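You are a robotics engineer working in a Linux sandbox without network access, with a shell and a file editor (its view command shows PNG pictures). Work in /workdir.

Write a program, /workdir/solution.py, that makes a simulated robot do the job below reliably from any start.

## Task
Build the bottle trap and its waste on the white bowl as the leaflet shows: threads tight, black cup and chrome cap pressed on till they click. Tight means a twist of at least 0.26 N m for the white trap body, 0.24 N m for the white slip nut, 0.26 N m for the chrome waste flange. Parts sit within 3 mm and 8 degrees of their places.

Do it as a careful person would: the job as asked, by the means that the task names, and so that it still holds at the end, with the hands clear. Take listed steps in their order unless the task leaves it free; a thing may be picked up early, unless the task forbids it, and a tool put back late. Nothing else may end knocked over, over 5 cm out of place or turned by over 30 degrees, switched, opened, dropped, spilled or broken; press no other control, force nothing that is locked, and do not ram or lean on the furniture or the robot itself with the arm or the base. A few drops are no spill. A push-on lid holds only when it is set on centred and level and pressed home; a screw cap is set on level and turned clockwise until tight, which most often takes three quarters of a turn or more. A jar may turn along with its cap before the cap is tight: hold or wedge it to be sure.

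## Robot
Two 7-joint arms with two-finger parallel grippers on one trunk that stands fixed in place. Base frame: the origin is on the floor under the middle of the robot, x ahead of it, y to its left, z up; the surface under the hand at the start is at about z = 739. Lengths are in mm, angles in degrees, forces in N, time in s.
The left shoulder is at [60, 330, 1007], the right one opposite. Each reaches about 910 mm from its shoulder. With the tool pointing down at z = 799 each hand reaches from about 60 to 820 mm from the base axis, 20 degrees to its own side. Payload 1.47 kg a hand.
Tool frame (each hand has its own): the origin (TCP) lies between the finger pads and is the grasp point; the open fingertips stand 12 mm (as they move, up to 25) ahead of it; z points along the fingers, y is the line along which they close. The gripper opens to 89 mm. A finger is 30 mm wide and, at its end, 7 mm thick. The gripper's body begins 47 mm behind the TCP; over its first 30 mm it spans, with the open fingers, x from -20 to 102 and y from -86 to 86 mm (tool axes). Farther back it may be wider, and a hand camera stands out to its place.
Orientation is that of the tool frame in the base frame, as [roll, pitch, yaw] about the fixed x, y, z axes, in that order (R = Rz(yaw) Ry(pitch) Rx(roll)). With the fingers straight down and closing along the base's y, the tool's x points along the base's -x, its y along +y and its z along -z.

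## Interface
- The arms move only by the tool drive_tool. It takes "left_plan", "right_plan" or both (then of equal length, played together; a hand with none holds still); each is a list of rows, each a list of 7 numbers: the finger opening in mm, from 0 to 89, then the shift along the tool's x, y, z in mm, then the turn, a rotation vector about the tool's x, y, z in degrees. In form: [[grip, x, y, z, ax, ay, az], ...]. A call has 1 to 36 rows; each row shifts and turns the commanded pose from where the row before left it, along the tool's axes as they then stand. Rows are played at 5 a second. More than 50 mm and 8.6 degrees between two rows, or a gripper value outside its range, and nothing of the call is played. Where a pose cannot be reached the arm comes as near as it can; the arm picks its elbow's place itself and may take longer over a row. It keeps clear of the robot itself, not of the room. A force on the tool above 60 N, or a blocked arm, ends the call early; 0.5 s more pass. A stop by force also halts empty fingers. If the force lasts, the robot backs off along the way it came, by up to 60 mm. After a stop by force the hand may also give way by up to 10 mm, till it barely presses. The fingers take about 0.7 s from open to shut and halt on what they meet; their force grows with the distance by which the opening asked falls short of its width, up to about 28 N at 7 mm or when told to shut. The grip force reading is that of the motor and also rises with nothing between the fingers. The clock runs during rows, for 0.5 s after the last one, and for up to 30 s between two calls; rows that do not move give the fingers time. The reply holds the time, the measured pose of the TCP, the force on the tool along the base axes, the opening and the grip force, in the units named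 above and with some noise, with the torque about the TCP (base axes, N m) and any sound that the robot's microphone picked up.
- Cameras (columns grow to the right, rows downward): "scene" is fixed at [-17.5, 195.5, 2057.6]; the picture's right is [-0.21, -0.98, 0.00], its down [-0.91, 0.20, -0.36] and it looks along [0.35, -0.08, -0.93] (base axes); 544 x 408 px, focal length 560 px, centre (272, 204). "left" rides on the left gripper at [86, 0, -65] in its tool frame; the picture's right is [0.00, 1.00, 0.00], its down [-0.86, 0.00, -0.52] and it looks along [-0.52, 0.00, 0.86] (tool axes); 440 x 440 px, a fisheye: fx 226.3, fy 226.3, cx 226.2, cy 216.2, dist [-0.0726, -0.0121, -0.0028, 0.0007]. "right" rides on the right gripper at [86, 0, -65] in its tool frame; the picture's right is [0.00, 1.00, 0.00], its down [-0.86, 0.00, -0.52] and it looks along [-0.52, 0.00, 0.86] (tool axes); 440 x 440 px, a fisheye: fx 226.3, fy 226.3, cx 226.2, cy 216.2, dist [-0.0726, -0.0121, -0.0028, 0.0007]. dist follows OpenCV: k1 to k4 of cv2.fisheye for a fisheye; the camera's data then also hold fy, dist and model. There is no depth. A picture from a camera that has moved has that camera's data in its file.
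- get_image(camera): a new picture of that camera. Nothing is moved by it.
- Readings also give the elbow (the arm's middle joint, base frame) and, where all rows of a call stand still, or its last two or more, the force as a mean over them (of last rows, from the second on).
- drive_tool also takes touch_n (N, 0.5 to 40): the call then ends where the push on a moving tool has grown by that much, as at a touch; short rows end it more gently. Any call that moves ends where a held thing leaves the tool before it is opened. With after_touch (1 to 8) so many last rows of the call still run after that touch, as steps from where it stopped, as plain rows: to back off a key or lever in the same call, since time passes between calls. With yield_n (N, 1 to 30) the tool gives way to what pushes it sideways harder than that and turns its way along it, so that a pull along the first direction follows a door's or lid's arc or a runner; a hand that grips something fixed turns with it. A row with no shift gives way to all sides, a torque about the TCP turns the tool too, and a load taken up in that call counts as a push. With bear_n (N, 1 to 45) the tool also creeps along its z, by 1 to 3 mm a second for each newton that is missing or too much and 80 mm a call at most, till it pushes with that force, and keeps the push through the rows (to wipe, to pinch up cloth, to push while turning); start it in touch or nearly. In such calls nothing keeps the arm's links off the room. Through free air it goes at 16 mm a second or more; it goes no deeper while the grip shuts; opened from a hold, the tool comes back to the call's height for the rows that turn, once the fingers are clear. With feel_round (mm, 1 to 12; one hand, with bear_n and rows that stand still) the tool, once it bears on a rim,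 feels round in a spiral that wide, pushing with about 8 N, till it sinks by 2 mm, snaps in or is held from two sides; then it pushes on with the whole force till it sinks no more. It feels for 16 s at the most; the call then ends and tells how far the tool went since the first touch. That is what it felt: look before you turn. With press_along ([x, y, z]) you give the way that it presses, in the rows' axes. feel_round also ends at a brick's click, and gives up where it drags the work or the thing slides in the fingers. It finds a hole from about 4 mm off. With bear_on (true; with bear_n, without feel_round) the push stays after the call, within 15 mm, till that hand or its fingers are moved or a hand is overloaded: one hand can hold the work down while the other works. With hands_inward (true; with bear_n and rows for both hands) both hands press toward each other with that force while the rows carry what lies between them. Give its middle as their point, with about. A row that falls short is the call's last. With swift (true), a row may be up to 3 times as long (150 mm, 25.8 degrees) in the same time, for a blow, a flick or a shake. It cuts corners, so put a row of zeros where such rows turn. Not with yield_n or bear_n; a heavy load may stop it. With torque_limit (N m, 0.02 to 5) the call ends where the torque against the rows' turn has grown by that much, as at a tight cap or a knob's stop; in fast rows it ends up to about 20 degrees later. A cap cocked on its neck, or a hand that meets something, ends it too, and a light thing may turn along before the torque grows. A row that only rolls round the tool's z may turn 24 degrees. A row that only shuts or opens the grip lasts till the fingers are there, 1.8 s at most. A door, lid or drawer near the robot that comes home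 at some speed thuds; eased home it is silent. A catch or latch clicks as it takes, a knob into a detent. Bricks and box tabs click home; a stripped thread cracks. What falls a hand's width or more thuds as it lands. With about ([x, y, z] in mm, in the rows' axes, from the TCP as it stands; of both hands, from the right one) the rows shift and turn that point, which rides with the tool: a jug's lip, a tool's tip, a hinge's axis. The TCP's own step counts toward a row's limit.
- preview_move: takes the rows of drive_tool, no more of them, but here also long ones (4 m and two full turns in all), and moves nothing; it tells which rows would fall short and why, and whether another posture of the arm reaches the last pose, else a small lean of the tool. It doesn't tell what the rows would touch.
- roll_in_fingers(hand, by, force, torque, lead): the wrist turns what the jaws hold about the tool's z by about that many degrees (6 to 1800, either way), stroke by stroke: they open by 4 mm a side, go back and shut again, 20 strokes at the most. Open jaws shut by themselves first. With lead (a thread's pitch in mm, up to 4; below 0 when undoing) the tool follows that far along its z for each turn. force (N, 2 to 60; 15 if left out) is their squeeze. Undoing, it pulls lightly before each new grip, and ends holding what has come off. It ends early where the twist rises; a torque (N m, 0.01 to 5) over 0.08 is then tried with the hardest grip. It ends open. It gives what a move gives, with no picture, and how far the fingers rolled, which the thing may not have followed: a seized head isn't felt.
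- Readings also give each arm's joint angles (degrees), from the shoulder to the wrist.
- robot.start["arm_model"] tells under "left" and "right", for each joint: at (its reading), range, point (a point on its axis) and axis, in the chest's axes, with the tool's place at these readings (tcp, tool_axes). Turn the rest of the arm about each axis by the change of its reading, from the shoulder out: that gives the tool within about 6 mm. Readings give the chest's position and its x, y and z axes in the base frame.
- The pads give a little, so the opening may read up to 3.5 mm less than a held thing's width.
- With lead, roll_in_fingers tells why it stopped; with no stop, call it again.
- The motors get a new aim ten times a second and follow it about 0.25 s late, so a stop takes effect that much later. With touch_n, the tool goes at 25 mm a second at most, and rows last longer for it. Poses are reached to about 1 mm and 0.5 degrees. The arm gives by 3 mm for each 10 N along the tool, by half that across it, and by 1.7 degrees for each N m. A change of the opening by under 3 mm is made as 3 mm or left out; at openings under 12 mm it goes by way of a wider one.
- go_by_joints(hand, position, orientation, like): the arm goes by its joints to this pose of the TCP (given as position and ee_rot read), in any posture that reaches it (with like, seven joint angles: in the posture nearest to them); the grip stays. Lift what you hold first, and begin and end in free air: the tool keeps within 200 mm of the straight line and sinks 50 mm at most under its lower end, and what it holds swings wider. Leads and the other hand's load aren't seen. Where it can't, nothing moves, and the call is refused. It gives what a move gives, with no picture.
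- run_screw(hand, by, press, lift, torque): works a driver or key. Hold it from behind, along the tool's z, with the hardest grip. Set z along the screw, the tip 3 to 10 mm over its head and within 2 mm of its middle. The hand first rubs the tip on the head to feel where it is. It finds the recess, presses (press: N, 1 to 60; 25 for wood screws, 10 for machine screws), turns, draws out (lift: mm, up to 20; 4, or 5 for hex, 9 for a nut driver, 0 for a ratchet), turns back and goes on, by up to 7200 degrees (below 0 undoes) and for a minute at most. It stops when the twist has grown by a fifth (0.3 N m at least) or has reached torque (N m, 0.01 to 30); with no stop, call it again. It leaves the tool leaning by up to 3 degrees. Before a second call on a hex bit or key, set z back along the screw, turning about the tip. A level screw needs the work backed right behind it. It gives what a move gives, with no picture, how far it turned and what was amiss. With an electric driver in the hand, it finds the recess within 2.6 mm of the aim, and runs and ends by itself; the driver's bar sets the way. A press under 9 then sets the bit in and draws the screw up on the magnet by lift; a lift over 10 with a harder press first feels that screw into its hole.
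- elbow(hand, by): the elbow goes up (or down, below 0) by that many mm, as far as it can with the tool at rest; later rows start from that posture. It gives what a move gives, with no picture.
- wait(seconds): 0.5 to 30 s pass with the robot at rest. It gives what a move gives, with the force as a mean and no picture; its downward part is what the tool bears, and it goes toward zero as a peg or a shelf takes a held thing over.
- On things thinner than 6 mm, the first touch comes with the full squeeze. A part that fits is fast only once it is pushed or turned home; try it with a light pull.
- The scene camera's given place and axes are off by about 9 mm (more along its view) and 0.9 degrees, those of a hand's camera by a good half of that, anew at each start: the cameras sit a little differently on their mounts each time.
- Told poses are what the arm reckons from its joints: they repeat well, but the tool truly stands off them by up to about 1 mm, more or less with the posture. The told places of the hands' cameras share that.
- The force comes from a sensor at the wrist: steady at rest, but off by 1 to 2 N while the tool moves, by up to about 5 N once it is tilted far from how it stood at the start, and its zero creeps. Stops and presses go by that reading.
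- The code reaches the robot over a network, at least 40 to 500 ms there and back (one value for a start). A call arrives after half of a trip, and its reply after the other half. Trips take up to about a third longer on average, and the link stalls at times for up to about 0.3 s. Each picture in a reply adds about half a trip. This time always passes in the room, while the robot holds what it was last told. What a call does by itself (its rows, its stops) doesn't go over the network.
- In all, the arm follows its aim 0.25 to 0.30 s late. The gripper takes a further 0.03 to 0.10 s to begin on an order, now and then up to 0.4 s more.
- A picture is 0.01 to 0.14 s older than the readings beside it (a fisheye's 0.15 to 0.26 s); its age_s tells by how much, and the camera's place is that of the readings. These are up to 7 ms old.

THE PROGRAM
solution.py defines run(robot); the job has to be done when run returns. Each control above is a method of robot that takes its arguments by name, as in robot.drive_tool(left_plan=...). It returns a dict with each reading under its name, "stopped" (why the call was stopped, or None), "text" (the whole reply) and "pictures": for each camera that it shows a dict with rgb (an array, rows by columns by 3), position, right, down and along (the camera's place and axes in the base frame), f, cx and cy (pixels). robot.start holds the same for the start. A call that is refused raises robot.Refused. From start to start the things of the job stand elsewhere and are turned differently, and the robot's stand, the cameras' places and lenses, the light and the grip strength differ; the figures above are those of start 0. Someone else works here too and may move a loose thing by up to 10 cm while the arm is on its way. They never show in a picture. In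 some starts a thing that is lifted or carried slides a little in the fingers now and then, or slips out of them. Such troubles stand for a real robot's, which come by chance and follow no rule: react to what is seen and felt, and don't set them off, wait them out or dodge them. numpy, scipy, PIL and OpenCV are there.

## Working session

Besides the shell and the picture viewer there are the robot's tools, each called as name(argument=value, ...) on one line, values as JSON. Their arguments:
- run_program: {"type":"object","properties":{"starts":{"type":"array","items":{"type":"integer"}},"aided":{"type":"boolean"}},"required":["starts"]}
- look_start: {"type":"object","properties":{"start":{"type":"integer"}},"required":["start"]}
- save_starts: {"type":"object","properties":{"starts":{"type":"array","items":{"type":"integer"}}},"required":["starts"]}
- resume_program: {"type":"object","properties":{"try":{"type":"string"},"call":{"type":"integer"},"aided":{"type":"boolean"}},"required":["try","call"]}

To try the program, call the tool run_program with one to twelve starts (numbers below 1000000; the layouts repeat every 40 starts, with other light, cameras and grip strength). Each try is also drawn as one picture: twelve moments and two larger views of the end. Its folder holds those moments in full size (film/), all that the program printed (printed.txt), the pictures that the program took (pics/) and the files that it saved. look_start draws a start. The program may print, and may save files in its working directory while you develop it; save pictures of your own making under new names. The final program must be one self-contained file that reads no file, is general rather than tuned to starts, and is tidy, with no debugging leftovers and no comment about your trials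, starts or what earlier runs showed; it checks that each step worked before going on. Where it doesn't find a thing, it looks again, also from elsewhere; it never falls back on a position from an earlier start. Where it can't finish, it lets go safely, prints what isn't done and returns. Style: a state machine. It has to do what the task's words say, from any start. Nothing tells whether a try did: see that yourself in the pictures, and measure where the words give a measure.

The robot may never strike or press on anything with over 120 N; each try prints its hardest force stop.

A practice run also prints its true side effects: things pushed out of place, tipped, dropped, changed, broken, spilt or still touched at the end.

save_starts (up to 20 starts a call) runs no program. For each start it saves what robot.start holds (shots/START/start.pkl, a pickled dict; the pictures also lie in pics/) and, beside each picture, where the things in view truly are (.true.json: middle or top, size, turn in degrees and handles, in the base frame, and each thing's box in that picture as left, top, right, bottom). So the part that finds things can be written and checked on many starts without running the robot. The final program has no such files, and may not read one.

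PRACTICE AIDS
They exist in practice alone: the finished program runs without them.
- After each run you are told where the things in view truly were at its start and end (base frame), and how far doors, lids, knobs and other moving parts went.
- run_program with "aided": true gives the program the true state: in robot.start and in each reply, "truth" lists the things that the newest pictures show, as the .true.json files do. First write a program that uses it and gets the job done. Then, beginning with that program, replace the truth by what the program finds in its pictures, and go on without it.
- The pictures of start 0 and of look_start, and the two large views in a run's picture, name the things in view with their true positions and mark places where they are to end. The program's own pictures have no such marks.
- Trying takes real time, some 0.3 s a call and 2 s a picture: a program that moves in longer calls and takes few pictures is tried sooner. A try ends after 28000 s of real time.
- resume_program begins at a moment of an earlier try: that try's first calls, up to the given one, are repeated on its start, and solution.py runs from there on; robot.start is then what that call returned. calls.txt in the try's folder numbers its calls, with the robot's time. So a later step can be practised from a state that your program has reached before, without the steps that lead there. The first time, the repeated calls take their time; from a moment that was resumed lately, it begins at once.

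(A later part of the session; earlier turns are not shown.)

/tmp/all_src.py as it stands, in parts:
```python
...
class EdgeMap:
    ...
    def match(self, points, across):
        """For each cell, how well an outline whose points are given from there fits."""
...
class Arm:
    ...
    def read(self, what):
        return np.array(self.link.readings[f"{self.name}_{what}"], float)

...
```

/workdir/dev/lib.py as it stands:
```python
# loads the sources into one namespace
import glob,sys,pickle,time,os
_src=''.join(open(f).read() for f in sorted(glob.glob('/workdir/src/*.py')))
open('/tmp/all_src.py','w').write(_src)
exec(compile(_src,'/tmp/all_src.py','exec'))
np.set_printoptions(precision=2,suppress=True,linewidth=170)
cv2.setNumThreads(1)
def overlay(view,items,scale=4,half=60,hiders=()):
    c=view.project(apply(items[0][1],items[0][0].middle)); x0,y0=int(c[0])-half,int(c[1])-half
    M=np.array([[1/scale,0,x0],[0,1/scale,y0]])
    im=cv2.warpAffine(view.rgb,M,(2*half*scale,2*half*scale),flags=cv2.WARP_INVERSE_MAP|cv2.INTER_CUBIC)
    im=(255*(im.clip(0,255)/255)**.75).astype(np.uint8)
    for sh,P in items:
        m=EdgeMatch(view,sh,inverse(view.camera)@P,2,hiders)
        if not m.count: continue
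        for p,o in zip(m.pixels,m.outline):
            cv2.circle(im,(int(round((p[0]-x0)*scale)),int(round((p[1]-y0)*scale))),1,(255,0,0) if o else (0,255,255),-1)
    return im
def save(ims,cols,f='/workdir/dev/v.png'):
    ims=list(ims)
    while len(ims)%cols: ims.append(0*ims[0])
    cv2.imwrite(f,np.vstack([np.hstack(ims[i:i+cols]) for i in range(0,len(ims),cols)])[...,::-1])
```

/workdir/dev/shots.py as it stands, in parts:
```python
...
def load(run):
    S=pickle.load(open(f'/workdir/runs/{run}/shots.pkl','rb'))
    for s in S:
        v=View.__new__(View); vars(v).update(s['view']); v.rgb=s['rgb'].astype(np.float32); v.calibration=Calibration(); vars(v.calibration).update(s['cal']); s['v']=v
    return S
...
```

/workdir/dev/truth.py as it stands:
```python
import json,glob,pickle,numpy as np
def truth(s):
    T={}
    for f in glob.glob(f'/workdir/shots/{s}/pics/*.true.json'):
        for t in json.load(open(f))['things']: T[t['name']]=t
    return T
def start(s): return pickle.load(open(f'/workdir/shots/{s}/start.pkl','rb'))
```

```bash
cd /workdir; cat src/a_geom.py src/f_arm.py src/h_wrench.py; cat dev/wrap.py dev/drop.py
```

```text
"""Builds the bottle trap on its bowl, part by part, in the leaflet's order.

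The parts are known by their shapes. The hand cameras are calibrated on the
bowl, and find each part by fitting its outline: on the table, in the fingers
and on the stack. Lengths are in mm, angles in degrees, poses 4 x 4 matrices.
"""
import itertools
from dataclasses import dataclass
from enum import Enum, auto
from functools import partial
from typing import NamedTuple

import cv2
import numpy as np
from scipy.optimize import linear_sum_assignment
from scipy.spatial import cKDTree
from scipy.spatial.transform import Rotation

# ---------------------------------------------------------------- geometry

X, Y, Z = np.eye(3)
DOWN = np.diag([-1.0, 1.0, -1.0])
HANDS = ("left", "right")
CAMERA = np.array([86.0, 0.0, -65.0])
PALM = 47.0
WIDEST = 89.0


def first(items):
    return items[0]


def norm(v):
    return np.linalg.norm(v, axis=-1)


def unit(v):
    v = np.asarray(v, float)
    return v / (norm(v)[..., None] + 1e-12)


def turn(vector):
    """Rotation matrix of a rotation vector."""
    return cv2.Rodrigues(np.radians(np.asarray(vector, float)))[0]


def turn_vector(matrix):
    return Rotation.from_matrix(matrix[:3, :3]).as_rotvec(degrees=True)


def swing(a, b):
    """The smallest rotation that takes direction a to direction b."""
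    axis = np.cross(a, b)
    if norm(axis) < 1e-9:
        axis = np.cross(a, X if abs(a[0]) < 0.9 else Y)
    return turn(unit(axis) * angle_between(a, b))


def angle_between(a, b):
    return np.degrees(np.arccos(np.clip(unit(a) @ unit(b), -1, 1)))


def heading(v):
    return np.degrees(np.arctan2(v[1], v[0]))


def wrap(angle):
    return (angle + 180) % 360 - 180


def pose(position=(0, 0, 0), rotation=np.eye(3)):
    result = np.eye(4)
    result[:3, :3], result[:3, 3] = rotation, position
    return result


def inverse(p):
    return pose(-p[:3, 3] @ p[:3, :3], p[:3, :3].T)


def apply(p, points):
    return np.asarray(points, float) @ p[:3, :3].T + p[:3, 3]


def shifted(p, shift):
    return pose(p[:3, 3] + shift, p[:3, :3])


def turned(p, rotation, about):
    """Pose p after a rotation about a point, both in p's parent frame."""
    return pose(about - rotation @ about, rotation) @ p


def tilt_of(p):
    return angle_between(p[:3, 2], Z)


def upright(p):
    """The rotation of a pose, with its tilt taken out."""
    return swing(p[:3, 2], Z) @ p[:3, :3]


def between(a, b, share):
    rotation = a[:3, :3] @ turn(share * turn_vector(inverse(a) @ b))
    return pose(a[:3, 3] + share * (b[:3, 3] - a[:3, 3]), rotation)


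def apart(a, b):
    """Distance and angle from one pose to another."""
    return norm(a[:3, 3] - b[:3, 3]), norm(turn_vector(inverse(a) @ b))


def fingertip(gap):
    """How far the fingertips stand ahead of the TCP at an opening."""
    return -30.3 + np.sqrt(55.0 ** 2 - (gap / 2 - 9.4) ** 2)


def finger_boxes(gap):
    """The fingers and their links as boxes, each two corners in the tool's frame."""
    half, tip = gap / 2, fingertip(gap)
    finger = np.array([[[-15, half, tip - 40], [15, half + 7, tip]],
                       [[-10, half, tip - 45], [10, half + 16, tip - 8]],
                       [[-19, half + 2, tip - 66], [19, half + 27, tip - 38]],
                       [[-14, 30, -77], [14, max(half + 45, 64), tip - 52]]])
    return np.concatenate([finger, np.sort(finger * [1, -1, 1], axis=1)])


def hand_boxes(gap):
    """The fingers, and with them the gripper's body, the box on its back, and the camera on its strut."""
    return np.concatenate([finger_boxes(gap), [
        [[-28, -55, -77], [28, 55, -47]], [[-39, -55, -170], [39, 55, -77]], [[-62, -20, -113], [-39, 20, -75]],
        [[39, -14, -118], [80, 14, -73]], [[68, -18, -95], [106, 18, -56]]]])


# -------------------------------------------------------------------- arms

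MOST_GIVE = 38.0


class Setback(Exception):
    """A step didn't work out."""
    weight = 1


class Knock(Setback):
    """An arm has run into something."""
    weight = 3


class Refusal(Setback):
    """The robot has refused a call, and nothing has moved."""


class Link:
    """The robot's controls, with their latest readings and the number of clicks heard."""

    def __init__(self, robot):
        self.robot, self.readings, self.clicks = robot, robot.start, 0

    def call(self, control, **arguments):
        try:
            reply = getattr(self.robot, control)(**arguments)
        except self.robot.Refused as refusal:
            raise Refusal(f"{control} was refused: {refusal}") from refusal
        if "left_position" in reply:
            self.readings = reply
        self.clicks += any(line.startswith("heard") and ("snap" in line or "click" in line)
                           for line in reply["text"].splitlines())
        return reply


class Kinematics:
    """An arm's joints, for postures with the elbow up."""

    STIFFNESS = np.array([1.5, 1.5, 1.0, 1.0, 1.0, 0.8, 0.8]) * 1e6

    def __init__(self, model, chest):
        self.rest = np.array(model["at"])
        self.low, self.high = np.array(model["range"]).T
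        self.points = apply(chest, model["point"])
        self.axes = unit(model["axis"]) @ chest[:3, :3].T
        axes = Rotation.from_matrix(np.transpose(model["tool_axes"])).as_matrix()
        self.tool = chest @ pose(model["tcp"], axes)
        self.shoulder = self.points[0]

    def forward(self, joints):
        """The tool's pose, and each joint's place and axis."""
        rotation, shift, points, axes = np.eye(3), np.zeros(3), [], []
        for point, axis, angle in zip(self.points, self.axes, joints - self.rest):
            points.append(rotation @ point + shift)
            axes.append(rotation @ axis)
            rotation = rotation @ turn(axis * angle)
            shift = points[-1] - rotation @ point
        return pose(shift, rotation) @ self.tool, np.array(points), np.array(axes)

    def limbs(self, joints):
        """The wrist and the forearm as balls: their centres and radii."""
        tool, points, _ = self.forward(joints)
        centres = np.vstack([apply(tool, np.outer([-190, -220, -250], Z)), np.linspace(points[6], points[5], 4)[1:],
                             np.linspace(points[5], points[3], 9)[1:]])
        return centres, np.where(np.arange(len(centres)) < 3, 46, 62)

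    def hull(self, joints):
        """Groups of points that wrap the wrist and the forearm."""
        ball = unit(np.mgrid[-1:2, -1:2, -1:2].reshape(3, -1).T)
        return [centre + radius * ball for centre, radius in zip(*self.limbs(joints))]

    def give(self, joints, force):
        """The shift and the turn by which the tool yields to a force."""
        tool, points, axes = self.forward(joints)
        levers, along = tool[:3, 3] - points, tool[:3, 2]
        bends = axes * (np.sum(np.cross(levers, force) * axes, axis=1) / self.STIFFNESS)[:, None]
        shift = np.cross(bends, levers).sum(axis=0) + 0.15 * (force + along * (force @ along))
        return shift, np.degrees(bends.sum(axis=0))

    def strain(self, joints, margin=0):
        """How awkward a posture is; infinite near a joint's limit or the trunk, stretched out, or with a low wrist."""
        tool, points, _ = self.forward(joints)
        wrist, rise = points[5] - self.shoulder, points[5, 2] - tool[2, 3]
        spare = min(*joints - self.low, *self.high - joints, abs(joints[5]))
        if min(spare - 8, 642 - norm(wrist), norm(wrist[:2]) - 220, wrist[0] - 146, rise + 30) < margin:
            return np.inf
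        excesses = [(norm(wrist) - 560) / 50, (300 - norm(wrist[:2])) / 50, (220 - wrist[0]) / 50,
                    (joints[0] - 45) / 25, abs(joints[4]) / 80, (30 - abs(joints[5])) / 15, 0.7 * (joints[5] < 0),
                    (joints[5] - 100) / 30, abs(joints[6]) / 140]
        return np.sum(np.maximum(excesses, 0) ** 2)

    def solve(self, target, seed=None):
        """Joint angles for a pose, near a seed if there is one; or None."""
        wrist, sense = apply(target, -247 * Z) - self.shoulder, np.sign(self.axes[0, 2])
        if norm(wrist) > 755:
            return None
        roll = wrap(heading(swing(target[:3, 2], -Z) @ target[:3, 0]) - heading(wrist))
        joints = np.array([sense * heading(wrist), 20, 0, 90, 0, 70, -sense * roll] if seed is None else seed)
        free = [0, 1, 3, 4, 5, 6]
        for _ in range(25):
            tool, points, axes = self.forward(joints)
            error = np.r_[(target[:3, 3] - tool[:3, 3]) / 5, turn_vector(target @ inverse(tool))]
            if norm(error) < 0.05:
                if seed is None:
                    flipped = joints * [1, 1, 1, 1, 1, -1, 1] + [0, 0, 0, 0, 180, 0, 180]
                    seed = joints = min(wrap(joints), wrap(flipped), key=self.strain)
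                return joints if self.strain(joints) < np.inf and np.abs(joints - seed).max() < 30 else None
            slopes = np.hstack([np.cross(axes, tool[:3, 3] - points) * np.radians(1) / 5, axes])[free]
            step = np.linalg.solve(slopes @ slopes.T + 1e-3 * np.eye(6), slopes @ error)
            joints[free] += step * min(1, 25 / np.abs(step).max())
            joints[3] = max(joints[3], 35)
        return None


class Arm:
    """One arm: its readings, the pose that it was last told, what it carries, and its camera."""

    def __init__(self, link, name):
        self.link, self.name = link, name
        start = link.robot.start
        chest = pose(start["chest position"], np.transpose(start["chest axes"]))
        self.kinematics = Kinematics(start["arm_model"][name], chest)
        self.calibration = Calibration()
        self.side = np.sign(self.kinematics.shoulder[1])
        self.home = pose(self.kinematics.shoulder + [300, 110 * self.side, 80], turn(Z * (180 + 20 * self.side)) @ DOWN)
        self.aim, self.grip = self.tool, WIDEST
        self.mate, self.load, self.retreat = None, None, None

    def read(self, what):
        return np.array(self.link.readings[f"{self.name}_{what}"], float)

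    @property
    def told_tool(self):
        return pose(self.read("position"), Rotation.from_euler("xyz", self.read("ee_rot"), degrees=True).as_matrix())

    @property
    def tool(self):
        return shifted(self.told_tool, self.calibration.offset)

    @property
    def joints(self):
        return self.read("joint angles")

    @property
    def gap(self):
        return float(self.read("finger_gap"))

    def hull(self):
        """Groups of points that wrap the hand, the wrist and the forearm."""
        shares = np.mgrid[0:1:5j, 0:1:5j, 0:1:6j].reshape(3, -1).T
        hand = [apply(self.tool, low + shares * (high - low)) for low, high in hand_boxes(self.gap)]
        return hand + self.kinematics.hull(self.joints)

    def has(self, hold):
        return abs(self.gap - hold.width) < 4

    def outward(self, point):
        return unit((point - self.kinematics.shoulder) * [1, 1, 0])

    def _ending(self, reply, is_guarded=False):
        """How a move ended: "done", "felt" at the touch or twist asked for, or "lost" as a thing left the tool."""
        stopped = reply["stopped"] or ""
        short = apart(self.aim, self.tool)[0] if "out of reach" in reply["text"] else 0
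        for arm in (self, self.mate) if stopped else (self,) if short else ():
            arm.aim = arm.tool
        if "left the tool" in stopped:
            return "lost"
        if "asked" in stopped or (is_guarded and "its limit" in stopped):
            return "felt"
        if stopped:
            raise (Knock if "its limit" in stopped else Setback)(f"the {self.name} arm was stopped: {stopped}")
        if short > 20:
            raise Setback(f"the {self.name} arm has fallen short")
        return "done"

    def play(self, poses, **guard):
        """Plays one row for each pose, and tells how that ended."""
        for start in range(0, len(poses), 36):
            rows = []
            for target in poses[start:start + 36]:
                step = inverse(self.aim) @ target
                shift, twist = step[:3, 3].round(1), turn_vector(step).round(1)
                rows.append([float(value) for value in (self.grip, *shift, *twist)])
                self.aim = self.aim @ pose(shift, turn(twist))
            reply = self.link.call("drive_tool", **{f"{self.name}_plan": rows}, **guard)
            ending = self._ending(reply, bool(guard))
            if ending != "done":
                return ending
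        return "done"

    def move(self, target, step=30.0, **guard):
        """Moves straight to a pose; tells if the guard ended the move."""
        for _ in range(6):
            distance, angle = apart(self.aim, target)
            count = int(max(distance / step, angle / 8.2)) + 1
            ending = self.play([between(self.aim, target, (row + 1) / count) for row in range(count)], **guard)
            if ending != "lost":
                return ending == "felt"
        raise Setback(f"the {self.name} arm is stopped again and again")

    def feel(self, target, step=2.2, force=4):
        """Moves slowly toward a pose; tells if it touched something on the way."""
        return self.move(target, step, touch_n=force)

    def reach_in(self, target):
        """Moves slowly to a pose at which the open fingers are round a part."""
        if self.feel(target, 5) and self.feel(target) and apart(self.tool, target)[0] > 3.5:
            raise Setback(f"the {self.name} hand has met something on its way")

    def roll(self, angle):
        count = int(abs(angle) / 23) + 1
        self.play([self.aim @ pose(rotation=turn(Z * angle * (row + 1) / count)) for row in range(count)])

    def back_out(self):
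        """Draws the arm back from its work, the way it came."""
        if self.retreat is not None:
            (place, direction), self.retreat = self.retreat, None
            distance = (place - self.aim[:3, 3]) @ direction
            if distance > 1:
                self.move(shifted(self.aim, distance * direction), 14)

    def swing_to(self, target, joints):
        """Goes to a pose and posture with all joints turning steadily; a wide arc is taken in halves."""
        postures = np.linspace(self.joints, joints, 9)
        poses = np.array([self.kinematics.forward(posture)[0] for posture in postures])
        way = poses[:, :3, 3]
        is_short = np.abs(joints - self.joints).max() < 20
        if norm(way - np.linspace(way[0], way[-1], 9)).max() < 140 and way[:, 2].min() > min(way[::8, 2]) - 35:
            try:
                return self._swing(target, joints)
            except Refusal:
                if is_short:
                    raise
        self.swing_to(poses[4], postures[4])
        return self.swing_to(target, joints)

    def _swing(self, target, joints):
        angles = Rotation.from_matrix(target[:3, :3]).as_euler("xyz", degrees=True)
        for _ in range(3):
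            reply = self.link.call("go_by_joints", hand=self.name, orientation=angles.tolist(), like=joints.tolist(),
< truncated lines 377-387 >
...* shift, turn(-push * bend) @ target[:3, :3])

    def bear(self, push, tool):
        """Pushes down from where it is, keeping over a pose; returns the force that it meets."""
        self.move(self.loaded(pose([*tool[:2, 3], self.tool[2, 3]], tool[:3, :3]), push), 4)
        if push >= FULL_FORCE and self.read("contact_force")[2] < 43:
            along = unit(self.aim[:3, 3] - self.tool[:3, 3]) @ self.aim[:3, :3]
            self.play([self.aim] * 4, bear_n=45, press_along=along.tolist())
        return self.read("contact_force")[2]

        if opening != self.grip:
            self.grip = opening
            self.move(self.aim)

    def settle(self):
        """Lets the unloaded arm come to rest; later moves are reckoned from where it then stands."""
        self.link.call("wait", seconds=0.5)
        self.aim = self.tool

    def look(self):
        self.settle()
        picture = self.link.call("get_image", camera=self.name)["pictures"][self.name]
        return View(picture, self.told_tool, self.gap, self.calibration)


# ---------------------------------------------------------------- screwing

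class Wrench:
    """An arm that turns a part about the stack's axis, stroke by stroke. Angles count clockwise."""

    def __init__(self, pilot, part):
        self.part, self.hold, self.seat = part, part.twist, pilot.bench.on_stack(part.home)
        self.arm = pilot.nearer(pilot.bench.stack[0].middle)
        self.room = Room(pilot.bench, self.arm, [self.hold.clear], [part, *pilot.bench.stack])
        self.way_out = pilot.bench.way_over(part, self.hold)
        self.middle = heading(-self.arm.outward(self.seat[:3, 3]))
        self.lean, self.low, self.high = max(map(self._span, self.hold.leans), key=lambda span: span[2] - span[1])
        if self.high - self.low < 35:
            raise Setback(f"there is no room to turn the {part.name}")
        self.azimuth, self.push, self.zero = self.high, None, 0.0
        pilot.approach(self.arm, self.seat @ self.hold.tool(self.azimuth, self.lean), self.way_out, self.hold.clear)

    def _span(self, lean):
        """A lean, with the lowest and the highest azimuth between which the hand can turn at it."""
        def possible(azimuth):
            return self.room.cost(self.seat @ self.hold.tool(azimuth, lean), self.way_out) < 12

        ways = [self.middle + sense * np.arange(0, 97 if lean else 145, 8) for sense in (-1, 1)]
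        return lean, *([self.middle, *itertools.takewhile(possible, way)][-1] for way in ways)

    def place(self, ahead=0.0):
        """The tool's pose now, or some degrees further on."""
        height = np.interp(self.part.turned + ahead, [0, THREAD_TURN], [self.part.rest - self.part.home, 0])
        return shifted(self.seat, Z * height) @ self.hold.tool(self.azimuth - ahead, self.lean)

    def twist(self):
        """The torque about the axis, in N m."""
        lever = (self.arm.tool[:3, 3] - self.seat[:3, 3]) / 1000
        return (self.arm.read("wrist_torque") + np.cross(lever, self.arm.read("contact_force")))[2] - self.zero

    def descend(self):
        self.arm.reach_in(self.place())

    def change_hold(self, hold):
        self.release()
        self.hold = hold
        self.arm.set_grip(hold.clear)
        self.descend()

    def release(self):
        if self.push is not None:
            self.arm.bear(0, self.place())
            self.arm.set_grip(self.hold.clear)
            self.push = None

    def go_round(self, azimuth):
        """Takes the open hand round the part to an azimuth."""
        self.release()
        angle = self.azimuth - azimuth
        if abs(angle) > 0.5 and self.lean:
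            self.arm.play([self.place(step) for step in self._steps(angle, 8)])
        elif abs(angle) > 0.5:
            self.arm.roll(angle)
        self.azimuth = azimuth

    @staticmethod
    def _steps(angle, rate):
        return np.linspace(0, angle, int(abs(angle) / rate + 1.999))[1:]

    def bear(self, push):
        """Grips the part and bears down on it with some force."""
        if self.push is None:
            self.zero += self.twist()
            self.arm.set_grip(0)
            self.push = 0
            if not self.arm.has(self.hold):
                raise Setback(f"the fingers have missed the {self.part.name}")
        if push != self.push:
            self.arm.move(self.arm.loaded(self.place(), push), 4)
            self.push = push

    def turn(self, angle, push=0, rate=8.0, **guard):
        """Turns the part while bearing down on it; tells if the guard ended that."""
        while abs(angle) > 1:
            start, end = (self.high, self.low)[::int(np.sign(angle))]
            if (self.azimuth - end) * np.sign(angle) < min(abs(angle), 30):
                self.go_round(start)
            self.bear(push)
            stroke = min(angle, self.azimuth - end, key=abs)
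            ending = self.arm.play([self.arm.loaded(self.place(step), push) for step in self._steps(stroke, rate)],
                                   **guard)
            if ending != "done":
                stroke = stroke / 2 + wrap(self.azimuth - heading(self.arm.tool[:3, 1]) + 90 - stroke / 2)
                self.push = 0
            angle, self.azimuth = angle - stroke, self.azimuth - stroke
            self.part.turned = max(self.part.turned + stroke, 0)
            self.part.pose = turned(self.part.pose, turn(-Z * stroke), self.seat[:3, 3])
            if ending == "felt":
                return True
        return False

    def run_on(self, push, beyond):
        """Screws the part on, slowly near the thread's end, till the twist rises or some way beyond that end."""
        drift = 0.006 * self.lean  # of the torque reading, as a leaning hand goes round
        if not self.turn(max(THREAD_TURN - 60 - self.part.turned, 0), push, torque_limit=0.15 + drift):
            self.turn(max(THREAD_TURN - self.part.turned, 0) + beyond, push, 2.5, torque_limit=0.1 + drift / 2)
        elif self.part.turned < THREAD_TURN / 2:
            self.turn(-self.part.turned - 45, push)
            raise Setback(f"the thread of the {self.part.name} has jammed")

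    def nip(self, push, most):
        """Tightens in small steps till the twist is ample or the fingers slip; tells if the part is tight."""
        twists, steady, tight = [0, 0], [0], self.part.torque
        while most > 0 and steady[-1] < tight + 0.11 and max(steady[:-6], default=0) < tight + 0.04:
            step = 1.5 if twists[-1] > 0.12 else 3.0
            self.turn(step, push)
            twists.append(self.twist())
            steady.append(min(twists[-2:]))
            most -= step
        return max(steady) > tight + 0.02




# ================= DEV WRAPPER =================
import os,re,sys,time,pickle,traceback
np.set_printoptions(precision=1,suppress=True,linewidth=200)
_STD=('time_s','left_','right_','chest','left joints','right joints')
class Stop(Exception): pass
class Rec:
    def __init__(s,robot):
        s.r=robot; s.Refused=robot.Refused; s.start=robot.start; s.T={}; s.n=0; s.t=0; s.t0=time.time()
        for t in robot.start.get('truth') or []: s.T[t['name']]=t
    def __getattr__(s,k):
        def f(**kw):
            if time.time()-s.t0>REAL_LIMIT: raise Stop('real time')
            r=getattr(s.r,k)(**kw); s.n+=1; s.t=r.get('time_s',s.t)
            for t in r.get('truth') or []: s.T[t['name']]=t
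            ex=[l[:100] for l in r['text'].split('\n') if not l.startswith(_STD) and l!='taken' and 'stops so far' not in l]
            h=kw.get('hand') or ('left' if 'left_plan' in kw else 'right' if 'right_plan' in kw else None)
            if h:
                rows=kw.get(h+'_plan'); g=lambda w:np.array(r[h+'_'+w]); fr=sys._getframe(2); names=[]
                while fr and len(names)<2:
                    if fr.f_code.co_name not in('play','move','_swing','swing_to','w','feel','<lambda>'): names.append(fr.f_code.co_name)
                    fr=fr.f_back
                print('    .',s.n,'%.0fs'%s.t,h[0],'<'.join(names),len(rows) if rows else 'J',g('position'),'F',g('contact_force'),'Tz %.2f'%g('wrist_torque')[2],'g',r[h+'_finger_gap'],'' if rows else 'dq%.0f'%np.abs(g('joint angles')-kw['like']).max(),'j3=%.0f'%g('joint angles')[2],*[e.replace('the force on the tool changed by as much as was asked','TOUCH').split(';')[0] for e in ex])
            elif ex and k!='wait' or any('heard' in e for e in ex): print('    .',s.n,k,ex)
            return r
        return f
def _short(p): return p.name.split()[-1] if p else '-'
def snapshot(B,state,rec):
    import copy
    k=B.bench.kit; ix=lambda p:p and k.index(p); d=B.destination
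    return copy.deepcopy(dict(state=state,n=rec.n,t=rec.t,bench={a:getattr(B.bench,a) for a in('level','board','leaflet','peg')},stack=len(B.bench.stack),parts=[(p.pose,p.turned) for p in k],
      arms=[dict(cal=vars(a.calibration),aim=a.aim,grip=a.grip,retreat=a.retreat,load=a.load and dict(vars(a.load),part=ix(a.load.part),hold=a.load.part.holds.index(a.load.hold))) for a in B.pilot.arms],
      arm=B.pilot.arms.index(B.arm),part=ix(B.part),own={a:getattr(B,a) for a in('setbacks','attempts','surveys','is_on_stack')},clicks=B.link.clicks,dest=d and (d[0].name,*d[1:])))
def restore(B,s,rec):
    k=B.bench.kit; vars(B.bench).update(s['bench']); B.bench.stack=k[:s['stack']]; vars(B).update(s['own']); rec.n=s['n']; rec.t=s['t']
    for p,(w,t) in zip(k,s['parts']): p.pose,p.turned=w,t
    for a,d in zip(B.pilot.arms,s['arms']):
        vars(a.calibration).update(d['cal']); a.aim=a.tool if d['aim'] is None else d['aim']; a.grip=a.gap if d['grip'] is None else d['grip']; a.retreat=d['retreat']; l=d['load']
        a.load=l and Load(**dict(l,part=k[l['part']],hold=k[l['part']].holds[l['hold']]))
    B.arm=B.pilot.arms[s['arm']]; B.part=s['part'] and k[s['part']]; B.link.clicks=s['clicks']; B.pilot.variety=.5*B.setbacks
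    if s['dest']: B.destination=Destination(State[s['dest'][0]],*s['dest'][1:])
    B.calibrate=lambda:(EXPERIMENT(B,rec),State[s['state'].upper()])[1]
RESUME=[]
def EXPERIMENT(B,rec): pass
def run(robot):
    out=sys.stdout; sys.stdout=open('log.txt','w',buffering=1); rec=Rec(robot); B=Builder(rec); notes=[]; shots=[]; snaps=[]; G=globals()
    if robot.start['time_s']>0: restore(B,min(RESUME,key=lambda s:abs(s['t']-robot.start['time_s'])),rec)
    def tru(p,W=None):
        t=rec.T.get(p.name); b=rec.T.get('white trap bowl')
        if not t: return ''
        s='true '+str(t['centre'])+' z%.0f yaw%.0f t%d'%(t['foot_top_z'][0]-B.bench.level,t['yaw'],t['tilt'])
        if W is not None: s+=' err '+str(apply(W,p.shape.middle+X*14*(p is B.body))-t['centre'])+' t%.1f yaw%.0f'%(tilt_of(W),heading(W[:3,0]))
        if p in(B.body,B.nut) and b: s+=' bowl yaw%.0f t%d body yaw%.0f'%(b['yaw'],b['tilt'],rec.T[B.body.name]['yaw'])
        return s
    def spy(owner,name,say):
        f=owner[name] if isinstance(owner,dict) else getattr(owner,name)
        def w(*a,**k):
            r=f(*a,**k)
            try: say(r,*a)
            except Exception as e: print('   spyerr',name,e)
            return r
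        owner.__setitem__(name,w) if isinstance(owner,dict) else setattr(owner,name,w)
    def look(v,a):
        shots.append(dict(n=rec.n,state=B.state,part=B.part and B.part.name,arm=a.name,rgb=v.rgb.astype(np.uint8),view={k:x for k,x in vars(v).items() if k not in('rgb','calibration')},cal=vars(a.calibration),T=dict(rec.T),gap=a.gap,load=a.load and a.load.in_tool.copy(),poses={p.name:None if p.pose is None else p.pose.copy() for p in B.bench.kit},level=B.bench.level))
    spy(Arm,'look',look)
    def fit(r,p,*a):
        fr=sys._getframe(2); c=fr.f_code.co_name
        if c=='<genexpr>': c=fr.f_back.f_code.co_name
        if c in('see_load','is_at','find_on_stack','see_outlet'): print('   fit',c,_short(p),'%.2f'%r[0],'moved',r[1][:3,3]-a[1][:3,3],tru(p,r[1]))
    spy(G,'rated_fit',fit)
    spy(G,'refine',lambda r,p,*a:sys._getframe(2).f_code.co_name!='sightings' and print('   refine',_short(p),'%.2f'%r[0],tru(p,r[1])))
    spy(G,'fit_pose',lambda r,sh,v,g,*a:sys._getframe(2).f_code.co_name in('set_on','see_stack') and print('   support %.2f'%r[1],r[0][:3,3]-g[:3,3],tru(B.bench.highest,r[0])))
    spy(G,'fit_mount',lambda r,b,v,*a:print('   mount %.2f'%r[0],v[0].calibration.mount[:3,3],turn_vector(v[0].calibration.mount),tru(b,pose(r[1]))))
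    spy(G,'find_board',lambda r,*a:print('   board',r[:3,3],heading(r[:3,0]),rec.T.get('trap parts board')))
    spy(G,'find_leaflet',lambda r,*a:print('   leaflet',r.mean(0),heading(r[-1]-r[28]),norm(r[-1]-r[28]),rec.T.get('trap leaflet')))
    spy(G,'find_parts',lambda r,parts,*a:[print('   found' if p in r else '   MISSING',_short(p),tru(p,r.get(p)) or p in r and (r[p][:3,3],tilt_of(r[p]))) for p in parts])
    spy(G,'find_outlet',lambda r,*a:print('   outlet %.2f yaw %.0f'%r,tru(B.body)))
    spy(Wrench,'__init__',lambda r,w,*a:print('   wrench',w.arm.name,w.lean,w.low,w.high))
    spy(Wrench,'twist',lambda r,w:print('   twist %.2f turned %.0f'%(r,w.part.turned)))
    spy(B,'press_home',lambda r,p,*a:print('   pressed',_short(p),'%.1f'%r,'clicks',B.link.clicks))
    for st in State:
        def w(name=st.name.lower(),f=getattr(B,st.name.lower())):
            snaps.append(snapshot(B,name,rec)); B.state=name; print('==',name,_short(B.part),rec.n,'%.0fs'%rec.t,'real %.0f'%(time.time()-rec.t0))
            if name=='choose' and len(B.bench.stack)>=STOP_AT: raise Stop('stop at')
            try: r=f()
            except Setback as e:
                notes.append(f'{name}({_short(B.part)})@{rec.n}: {e}'[:150])
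                if len(notes)>=DEV_SETBACKS: print(e); raise Stop('setbacks')
                raise
            if name=='grasp' and B.arm.load: l=B.arm.load; print('   load',B.arm.name,'lean %.0f'%(angle_between(l.grasp[:3,2],-Z)*np.sign(l.grasp[2,0])),r)
            return r
        setattr(B,st.name.lower(),w)
    end='END'
    try: B.run()
    except Stop as e: end=str(e)
    except Exception: traceback.print_exc(file=sys.stdout); end='CRASH '+traceback.format_exc()[-300:]
    pickle.dump(shots,open('shots.pkl','wb')); pickle.dump(snaps,open('snaps.pkl','wb'))
    msg=f'{end} built {len(B.bench.stack)-1} t={rec.t:.0f} real={time.time()-rec.t0:.0f} '+' | '.join(notes); print('RESULT',msg); sys.stdout=out; print(msg)

# ---- drop injection
_rng=np.random.default_rng(int(time.time()*1e6)%2**32); _todo={}
_sw=Arm.swing_to
def _swing_to(a,target,joints):
    l=a.load
    if l and _todo.setdefault(l.part.name,_rng.random()<DROP_P):
        _todo[l.part.name]=False; share=_rng.choice([0,_rng.uniform(.2,.8),1],p=[.4,.5,.1])
        if share:
            q=a.joints+share*(joints-a.joints); _sw(a,a.kinematics.forward(q)[0],q)
        print('DROP',_short(l.part),'share %.2f'%share,a.tool[:3,3])
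        a.set_grip(l.hold.clear); a.look(); a.set_grip(l.hold.grip); print('DROPPED',a.link.robot.T.get(l.part.name))
        if share==1: return
    return _sw(a,target,joints)
Arm.swing_to=_swing_to
```

```bash
cd /workdir/dev; cat t53.py | head -40; python3 t53.py 2>&1 | cut -c1-200 | head -50; ls ../runs | sed 's/_.*//' | uniq -c | tail -20
```

```text
import glob,re,sys,os
for g in sys.argv[1:]:
  for f in sorted(glob.glob('/workdir/runs/'+g+'/log.txt')):
    L=open(f).read().split('\n')
    for i,l in enumerate(L):
        if re.match(r'[A-Z_]+: .*(slipped out|seen in the fingers)',l):
            j=max(k for k in range(i) if 'set_grip<grasp' in L[k])
            P=lambda s:[float(x) for x in re.search(r'\[([^\]]*)\]',s)[1].split()]
            t=lambda s:int(re.search(r' (\d+)s ',s)[1])
            ev=[(t(s)-t(L[j]),s.split()[4],round(P(s)[2]-P(L[j])[2]),'L'*('left the' in s)+'T'*('thud' in s)) for s in L[j+1:i] if s.startswith('    .') and ('left the' in s or 'thud' in s) and ' F ' in s]
            nxt=[s.split()[1] for s in L[i:] if s.startswith('==')][:9]
            print(f.split('/')[3][1:].replace('_start','.'),l.split(': ')[0],re.search(r'(\w+) (has|isn)',l)[1],ev,' '.join(n[:5] for n in nxt))
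     12 032
      1 033
      1 034
      1 035
      1 036
      1 037
     12 038
     12 039
     12 040
      1 041
      1 042
      1 043
     12 044
      1 045
      1 046
     12 047
     12 048
      1 049
      1 050
     12 051
```

```bash
cd /workdir; ls shots | wc -l; ls shots/3/pics; python3 - <<'E'
import json,glob,collections
d=collections.defaultdict(list)
for s in sorted(glob.glob('shots/*')):
    fs=glob.glob(s+'/pics/*scene*.true.json')
    if not fs: continue
    t=json.load(open(fs[0]))
    t=t if isinstance(t,list) else t.get('things',t)
    for x in t: d[x['name']].append(round(x.get('tilt',-1)))
for k,v in d.items(): print(k,len(v),collections.Counter(v).most_common(8))
E
cat dev/mock.py | head -80
```

```text
40
000_left.json
000_left.png
000_left.true.json
000_right.json
000_right.png
000_right.true.json
000_scene.json
000_scene.png
000_scene.true.json
green bowl seal 40 [(0, 31), (16, 4), (17, 2), (20, 1), (18, 1), (19, 1)]
grey inlet pipe 40 [(0, 40)]
blue cone washer 40 [(0, 39), (22, 1)]
yellow basin gasket 40 [(0, 38), (17, 1), (16, 1)]
teal hair catcher 40 [(0, 40)]
white trap body 40 [(95, 25), (93, 2), (85, 2), (111, 2), (91, 2), (94, 1), (104, 1), (109, 1)]
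white slip nut 40 [(0, 32), (15, 3), (14, 1), (20, 1), (18, 1), (17, 1), (16, 1)]
black waste cup 40 [(0, 39), (180, 1)]
chrome waste flange 40 [(0, 40)]
chrome waste cap 40 [(0, 40)]
white trap bowl 40 [(0, 40)]
trap parts board 40 [(0, 40)]
trap leaflet 19 [(0, 19)]
import lib
from lib import *
from truth import truth,start
import traceback
def true_pose(p,t,bench):
    c=np.array(t['centre']); sh=p.shape
    if 'body' in p.name:
        Rs=[turn(Z*t['yaw'])@turn(Y*10)@turn(X*t['tilt']*s) for s in (1,-1)]; R=Rs[(int(c[0])+int(os.environ.get("FLIP",0)))%2]
        W=pose(c-R@[14,0,42],R)
    elif t['tilt']<3: return pose([c[0],c[1],t['foot_top_z'][0]])
    else:
        Ws=[pose(c-(R:=turn(Z*y)@turn(X*t['tilt']))@sh.middle,R) for y in range(0,360,10)]
        W=max(Ws,key=lambda W:(lambda s:(s[:,2]-bench.floor(s)).min())(apply(W,sh.skin)))
    s=apply(W,sh.skin); return shifted(W,-Z*min(0,(s[:,2]-bench.floor(s)).min()))
class Mock:
    class Refused(Exception): pass
    def __init__(s,n):
        s.n=n; s.start=start(n); s.r=dict(s.start); s.t=0; s.calls=0; s.pics=0; T=truth(n); s.T=T
        s.foot=np.array(T['white trap bowl']['centre'])-Z*28; b=T['trap parts board']
        s.board=pose([*b['centre'][:2],s.foot[2]],turn(Z*b['yaw'])); s.w=Bench(); s.w.board=s.board; s.w.half_size=np.array([319,149.]); s.w.level=s.foot[2]
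        s.P={p.name:true_pose(p,T[p.name],s.w) for p in s.w.kit}
        l=T.get('trap leaflet') or dict(centre=apply(s.board,[0,300,0]),yaw=b['yaw'])
        g=np.mgrid[-222:223:12,0:340:12,0:1].reshape(3,-1).T
        s.leaf=apply(pose([*l['centre'][:2],s.foot[2]-9],turn(Z*l['yaw']))@pose([0,-96,0],turn(X*54)),g)
    def bind(s,B):
        s.B=B; s.aim={a.name:a.told_tool for a in B.pilot.arms}; s.A={a.name:a for a in B.pilot.arms}
    def put(s,h,P,q,stop=None,F=0,tq=0):
        s.r=dict(s.r); s.calls+=1; s.t+=.7
        s.r.update({h+'_position':P[:3,3].tolist(),h+'_ee_rot':Rotation.from_matrix(P[:3,:3]).as_euler('xyz',degrees=True).tolist(),h+'_joint angles':q.tolist(),'stopped':stop,'text':'heard: snap' if F>25 else '',h+'_contact_force':[0,0,F],h+'_wrist_torque':[0,0,tq]}); return s.r
    def wait(s,seconds): s.t+=.7; s.calls+=1; return dict(s.r,stopped=None)
    def get_image(s,camera):
        s.pics+=1; s.calls+=1; P=s.A[camera].told_tool; p=dict(s.start['pictures'][camera]); R=P[:3,:3]
        p.update(position=apply(P,CAMERA),right=R@Y,down=R@[-.857,0,-.515],along=R@[-.515,0,.857]); return dict(text='',pictures={camera:p})
    def go_by_joints(s,hand,position,orientation,like):
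        P=pose(position,Rotation.from_euler('xyz',orientation,degrees=True).as_matrix()); s.aim[hand]=P; s.t+=1+np.abs(like-s.A[hand].joints).max()/60; return s.put(hand,P,np.array(like))
    def depth(s,a,P):
        B=s.B; p=B.part; st=B.state
        if a is not B.arm: return 16-norm((apply(P,[-14,0,fingertip(43)-1])-s.foot)[:2]) if st=='screw' and p is B.body else -9
        if st=='set_on' and a.load: return s.foot[2]+p.rest-(P@a.load.in_tool)[2,3] if norm((P@a.load.in_tool)[:2,3]-s.foot[:2])<5 else -9
        if st in('set_down','finish') and a.load: return s.foot[2]-apply(P@a.load.in_tool,p.shape.skin)[:,2].min()
        if st in('press','calibrate'):
            p=B.bowl if st=='calibrate' else p
            if isinstance(p.press,PalmHold): return s.foot[2]+p.home+p.shape.height-apply(P,[-18,0,-47])[2]
            return s.foot[2]+p.home+p.shape.height-(apply(P,[-12,0,fingertip(a.gap)-3])[2]-3)
        return -9
    def drive_tool(s,left_plan=None,right_plan=None,touch_n=None,torque_limit=None,**kw):
        h='left' if left_plan else 'right'; a=s.A[h]; q=a.joints; stop=None; tq=0; ang=0
        assert len(left_plan or right_plan)<=36
        for row in left_plan or right_plan:
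            assert norm(np.array(row[1:4]))<=50 and (norm(np.array(row[4:]))<=8.6 or (row[1:6]==[0]*5 and abs(row[6])<=24)),row
            old=s.aim[h]; s.aim[h]=P=old@pose(row[1:4],turn(row[4:])); s.t+=max(.2,norm(np.array(row[1:4]))/25*bool(touch_n)); g=row[0]
            k=a.kinematics; st=k.strain; k.strain=lambda j:0; q2=k.solve(P,q); del k.strain
            if q2 is None: print('  UNREACH',s.B.state,h,P[:3,3]); q2=q
            if np.any(q2<k.low) or np.any(q2>k.high): print('  LIMIT',s.B.state,q2)
            if a.load and s.B.state in('grasp','set_down'):
                o=s.B.bench.placed([]); pts=apply(P@a.load.in_tool,a.load.part.shape.skin); d=cKDTree(np.vstack([x.skin for x in o])).query(pts)[0].min()
                if d<3.5: print('  HIT',s.n,s.B.state,a.load.part.name,'%.1f'%d)
            q=q2; ang+=wrap(heading(old[:3,1])-heading(P[:3,1]))
            if s.B.state=='screw' and a is s.B.arm and g==0 and not s.pointing: tq=.03+max(0,s.B.part.turned+ang-1130)*.05
            if touch_n and s.depth(a,P)>0: stop='as was asked'; break
            if torque_limit and tq>torque_limit: stop='asked'; break
        d=max(0,s.depth(a,P)); P=shifted(P,Z*d*(1 if stop else .945))
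        if stop: s.aim[h]=P; d=0
        if g==0 and s.r[h+'_finger_gap']>0:
            g=s.width.get(h,0)
        s.r[h+'_finger_gap']=g
        return s.put(h,P,q,stop,d*2.2,tq)
def main(n,verbose=False):
    M=Mock(n); M.pointing=False; L=vars(lib)
    L['find_bowl']=lambda *a:M.foot.copy(); L['guess_mount']=lambda *a:M.foot.copy(); L['fit_mount']=lambda *a:(.9,M.foot.copy())
    L['find_board']=lambda *a:M.board; L['find_leaflet']=lambda *a:M.leaf
    L['find_outlet']=lambda *a:(.9,heading(B.body.pose[:3,0])); L['find_parts']=lambda parts,*a:{p:M.P[p.name] if p.pose is None else p.pose for p in parts}
    L['refine']=L['rated_fit']=lambda p,v,g,*a,**k:(.9,g); L['fit_pose']=lambda p,v,g,*a,**k:(g,.9)
    B=Builder(M); M.bind(B); notes=[]; M.width={}; moved=[]; rng=np.random.default_rng(n+int(os.environ.get("SEED",0)))
    def has(a,hold):
        if a.grip==0: M.width[a.name]=M.r[a.name+'_finger_gap']=a.link.readings[a.name+'_finger_gap']=hold.width
        return True
    Arm.has=has
    def route(room,starts,ends):
        starts,ends=list(starts),list(ends)
```

```bash
cd /workdir/dev; python3 t53.py '02[0-9]*' '03*' '040*' '044*' '047*' '048*' 2>&1 | cut -c1-200 | head -50; ls ../runs | sed 's/_.*//' | uniq -c | awk '$1>3' | tr '\n' ' '; sed -n 80,140p mock.py; cat sub.py
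```

```text
20.3 GRASP body [] recov set_d recov set_d
22.31 GRASP pipe [(1, 'back_out<grasp', 48, 'L')] recov choos locat recov choos locat recov choos locat
24.1 SET_ON cap [(5, 'go<approach', 128, 'LT')] recov choos surve choos locat grasp set_o press check
24.22 GRASP body [(1, 'back_out<grasp', 48, 'L')] recov choos surve choos locat grasp set_o screw recov
24.24 GRASP body [(2, 'back_out<grasp', 48, 'L')] recov choos surve choos locat grasp set_d choos locat
32.21 SET_ON cup [] recov set_d choos locat grasp set_o press check choos
32.21 SET_ON catcher [] recov set_d choos locat grasp set_o press check choos
32.29 SET_ON seal [] recov set_d choos locat grasp set_o recov set_d choos
32.29 SET_ON seal [] recov set_d choos locat grasp set_o recov set_d choos
32.29 SET_ON seal [] recov set_d choos locat grasp set_o press check choos
38.1000 SET_ON nut [(6, 'go<approach', 129, 'LT')] recov choos surve choos locat grasp set_o screw check
38.1004 GRASP washer [] recov set_d choos locat recov choos locat grasp set_o
38.1015 GRASP catcher [] recov choos surve choos locat grasp set_o press check
38.1035 SET_ON seal [] recov set_d choos locat grasp set_o press check choos
39.1017 GRASP body [(2, 'back_out<grasp', 49, 'L')] recov choos surve choos locat grasp set_o screw check
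39.1043 SET_ON gasket [] recov set_d choos locat recov choos surve choos locat
40.1037 SET_ON cap [(8, 'go<approach', 221, 'LT')] recov choos surve choos locat grasp set_o press check
44.1021 GRASP seal [] recov set_d choos locat recov choos locat grasp set_o
44.1021 GRASP body [(1, 'back_out<grasp', 47, 'L')] recov choos surve choos locat grasp set_o screw recov
44.1029 GRASP seal [] recov set_d choos locat recov choos surve choos locat
48.2001 SET_ON body [(4, 'go<approach', 128, 'T'), (5, 'go<approach', 128, 'L')] recov choos surve choos locat grasp set_o screw check
48.2002 GRASP body [(1, 'back_out<grasp', 48, 'L')] recov choos surve choos locat grasp set_o screw recov
      4 013       4 014       6 015       4 016       6 018      12 019       4 020       6 021      12 022       4 023      12 024      12 029      12 031      12 032      12 038      12 039      12 040      12 044      12 047      12 048      12 051         starts,ends=list(starts),list(ends)
        try: return Pilot._route(room,starts,ends)
        except Setback:
            if verbose:
                a=room.arm; print('ROUTE',B.state,'from',a.tool[:3,3],a.joints,'clear',room.clearance(a.tool,a.joints),'foot',M.foot)
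                for n,l in (('start',starts),('end',ends)):
                    for d,P,q in l[:8]: print('   ',n,d,P[:3,3],q)
            raise
    B.pilot._route=route
    ch=B.pilot.best
    def best(room,*a,**k):
        c,r=ch(room,*a,**k)
        if sys._getframe(1).f_code.co_name in('screw_body','plan_wedge'): notes.append('-' if r is None else 'W%.0f/%.1f/d%.0f'%(angle_between(r[:3,2],-Z),c,room.arm.side*wrap(heading(room.arm.outward(M.foot))-heading(r[:3,2]))))
        return c,r
    B.pilot.best=best
    pp=B.plan_press
    def plan_press(p,*a):
        arm,tool=pp(p,*a); le=angle_between(tool[:3,2],-Z)
        if le>1: notes.append('P%s/%s%.0f'%(p.name.split()[-1],arm.name[0],le))
        return arm,tool
    B.plan_press=plan_press
    for st in State:
        def w(name=st.name.lower(),f=getattr(B,st.name.lower())):
            if name=='choose' and len(B.bench.stack)>=int(os.environ.get('STOP',99)): B.bench.stack=B.bench.kit; return None
            B.state=name; t0=time.process_time(); c0=M.calls; s0=M.t
            if not B.arm.load: M.width={}
            if name=='locate' and 'MOVE' in os.environ and B.part not in moved and B.part is B.bench.loose[0]:
                p=B.part; moved.append(p); tree=cKDTree(np.vstack([B.bench.peg,B.bench.leaflet,apply(B.bowl.pose,HOLDER.skin),*(x.skin for x in B.bench.placed([p]))]))
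                for _ in range(300):
                    if os.environ['MOVE']=='near':
                        a=heading(B.body.pose[:3,0])+rng.normal()*35 if B.body in B.bench.stack else rng.uniform(0,360)
                        sh=(M.foot+(35+p.shape.radius+rng.uniform(0,25))*turn(Z*a)[:,0]-p.middle)*[1,1,0]
                    else: sh=rng.uniform(40,100)*turn(Z*rng.uniform(0,360))[:,0]
                    sk=p.skin+sh; fl=B.bench.floor(sk); sh[2]=-(sk[:,2]-fl).min()
                    if tree.query(p.skin+sh)[0].min()>5 and np.ptp(fl)==0 and tilt_of(p.pose)%90<25: p.pose=shifted(p.pose,sh); break
                if (w:=norm(B.way_aside()))>0: notes.append('A%.0f'%w)
            try: r=f()
            except Setback as e:
                if verbose: traceback.print_exc(limit=-5)
                notes.append(f'!{name}({B.part and B.part.name.split()[-1]}): {e}'); raise
            finally:
                if verbose: print(name,B.part and B.part.name,B.arm.name,'cpu %.1f calls %d t %.0f'%(time.process_time()-t0,M.calls-c0,M.t-s0))
            if name=='grasp': l=B.arm.load; notes.append('%s:%s%d%s'%(B.part.name.split()[-1],B.arm.name[0],angle_between(l.grasp[:3,2],-Z)*np.sign(l.grasp[2,0])+.01,'*' if r is State.SET_DOWN else ''))
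            return r
        setattr(B,st.name.lower(),w)
    t0=time.process_time(); L['print']=lambda *a:None
    B.run()
    seen=[]; [seen.append(x) for x in notes if x not in seen]
    print(n,'OK' if not B.bench.loose else 'FAIL','cpu %.0f t %.0f calls %d pics %d'%(time.process_time()-t0,M.t,M.calls,M.pics),' '.join(seen),flush=True)
    return B,M
if __name__=='__main__':
    v='-v' in sys.argv
    for n in sys.argv[1:]:
        if n!='-v': main(int(n),v)
def sub(f,a,b,n=1):
    f='/workdir/src/'+f if '/' not in f else f
    s=open(f).read(); assert a in s,(f,a); open(f,'w').write(s.replace(a,b) if n==0 else s.replace(a,b,n))
def cut(f,a,b,new):
    "replaces from a up to (not including) b"
    f='/workdir/src/'+f
    s=open(f).read(); i=s.index(a); j=s.index(b,i+1) if b else len(s); open(f,'w').write(s[:i]+new+s[j:])
```

```bash
cd /workdir/runs; python3 - <<'E'
import glob,re
for f in sorted(glob.glob('0[345]*/log.txt')):
    if int(f[:3])<38: continue
    L=open(f).read().split('\n')
    for i,l in enumerate(L):
        if re.match(r'LOCATE: .*(has gone|no viewpoint)',l):
            j=max(k for k in range(i) if L[k].startswith('== locate'))
            p=L[j].split()[2]
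            prev=[s for s in L[:j] if s.startswith('   found '+p)]
            ref=[s for s in L[j:i] if s.startswith('   refine')]
            print(f[:13],p,l[8:20],'|',(prev[-1][9+len(p):][:120] if prev else ''),'|',ref[0].split()[2] if ref else '')
E
```

```text
038_start1035 cup the black wa |  true [714.0, -48.0, 768.0] z-0 yaw21 t0 err [0.1 0.5 0.1] t0.0 yaw0 | 0.64
039_start1024 gasket the yellow b |  true [754.0, -309.0, 764.0] z-1 yaw-89 t0 err [0.5 1.3 0.4] t0.0 yaw0 | 0.01
039_start1043 gasket the yellow b |  true [513.0, -148.0, 757.0] z-0 yaw73 t0 err [-0.3 -0.7  0.6] t0.0 yaw-0 | 0.00
040_start1012 washer the blue con |  true [522.0, 251.0, 753.0] z-1 yaw171 t0 err [-0.2 -0.5  0.3] t0.0 yaw0 | 0.05
040_start1017 body there is no  |  true [506.0, -61.0, 825.0] z12 yaw-71 t39 err [-379.8 -276.   -42.8] t88.3 yaw13 bowl yaw-146 t39 body yaw-71 | 
044_start1029 seal the green bo |  true [339.0, 41.0, 746.0] z-1 yaw179 t0 err [0.5 0.5 0.6] t0.0 yaw0 | 0.15
051_start2010 pipe the grey inl |  true [717.0, 258.0, 755.0] z-17 yaw-34 t90 err [-37.2 -53.   42.7] t3.5 yaw-0 | 0.26
051_start2024 pipe the grey inl |  true [587.0, -59.0, 806.0] z-1 yaw-167 t0 err [-205.   142.   -32.8] t89.8 yaw4 | 0.19
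051_start2030 seal the green bo |  true [614.0, -157.0, 750.0] z-1 yaw172 t0 err [0.5 0.  0. ] t0.0 yaw-135 | 0.02
051_start2030 nut the white sl |  true [256.0, -86.0, 21.0] z-750 yaw-137 t90 err [ 54.6 207.9 732. ] t17.6 yaw-45 bowl yaw84 t0 body yaw78 | 0.14
051_start2031 gasket the yellow b |  true [751.0, -104.0, 757.0] z-1 yaw-65 t0 err [-0.8 -0.6  0.3] t0.0 yaw0 | 0.00
051_start2031 gasket the yellow b |  true [747.0, -71.0, 757.0] z-1 yaw-73 t0 err [-0.3 -0.6  0.3] t0.0 yaw80 | 0.08
051_start2032 seal the green bo |  true [294.0, -8.0, 745.0] z-0 yaw-98 t0 err [ 0.6 -0.1  0.9] t0.0 yaw135 | 0.01
051_start2033 seal the green bo |  true [433.0, -205.0, 753.0] z0 yaw61 t0 err [-0.2  0.8 -0.8] t0.0 yaw0 | 0.07
051_start2033 washer the blue con |  true [340.0, 142.0, 753.0] z0 yaw7 t0 err [-1.5  1.  -0.8] t0.0 yaw0 | 0.19
051_start2033 nut the white sl |  true [640.0, 106.0, 764.0] z-17 yaw22 t130 err [-472.7 -446.5    8.5] t90.6 yaw-96 bowl yaw-29 t0 body yaw60 | 0.09
051_start2033 nut there is no  |  true [640.0, 106.0, 764.0] z-17 yaw22 t130 err [-566.9  165.5    0.2] t87.7 yaw160 bowl yaw-29 t0 body yaw60 | 
051_start2033 nut there is no  |  true [640.0, 106.0, 764.0] z-17 yaw22 t130 err [-566.9  165.5    0.2] t87.7 yaw160 bowl yaw-29 t0 body yaw60 | 
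051_start2033 nut there is no  |  true [640.0, 106.0, 764.0] z-17 yaw22 t130 err [-566.9  165.5    0.2] t87.7 yaw160 bowl yaw-29 t0 body yaw60 | 
051_start2033 nut there is no  |  true [640.0, 106.0, 764.0] z-17 yaw22 t130 err [-566.9  165.5    0.2] t87.7 yaw160 bowl yaw-29 t0 body yaw60 | 
051_start2033 nut there is no  |  true [640.0, 106.0, 764.0] z-17 yaw22 t130 err [-566.9  165.5    0.2] t87.7 yaw160 bowl yaw-29 t0 body yaw60 | 
051_start2034 gasket the yellow b |  true [429.0, -380.0, 764.0] z-1 yaw-33 t0 err [-0.7  0.2  1. ] t0.0 yaw0 | 0.00
051_start2037 seal the green bo |  true [548.0, 54.0, 754.0] z-1 yaw-17 t0 err [-0.1 -0.7  0.6] t0.0 yaw0 | 0.00
051_start2037 gasket the yellow b |  true [514.0, -322.0, 755.0] z-1 yaw-94 t0 err [-0.6 -0.2  0.6] t0.0 yaw0 | 0.00
051_start2039 seal the green bo |  true [359.0, 184.0, 755.0] z-0 yaw54 t0 err [0.3 0.5 0.7] t0.0 yaw135 | 0.01
```

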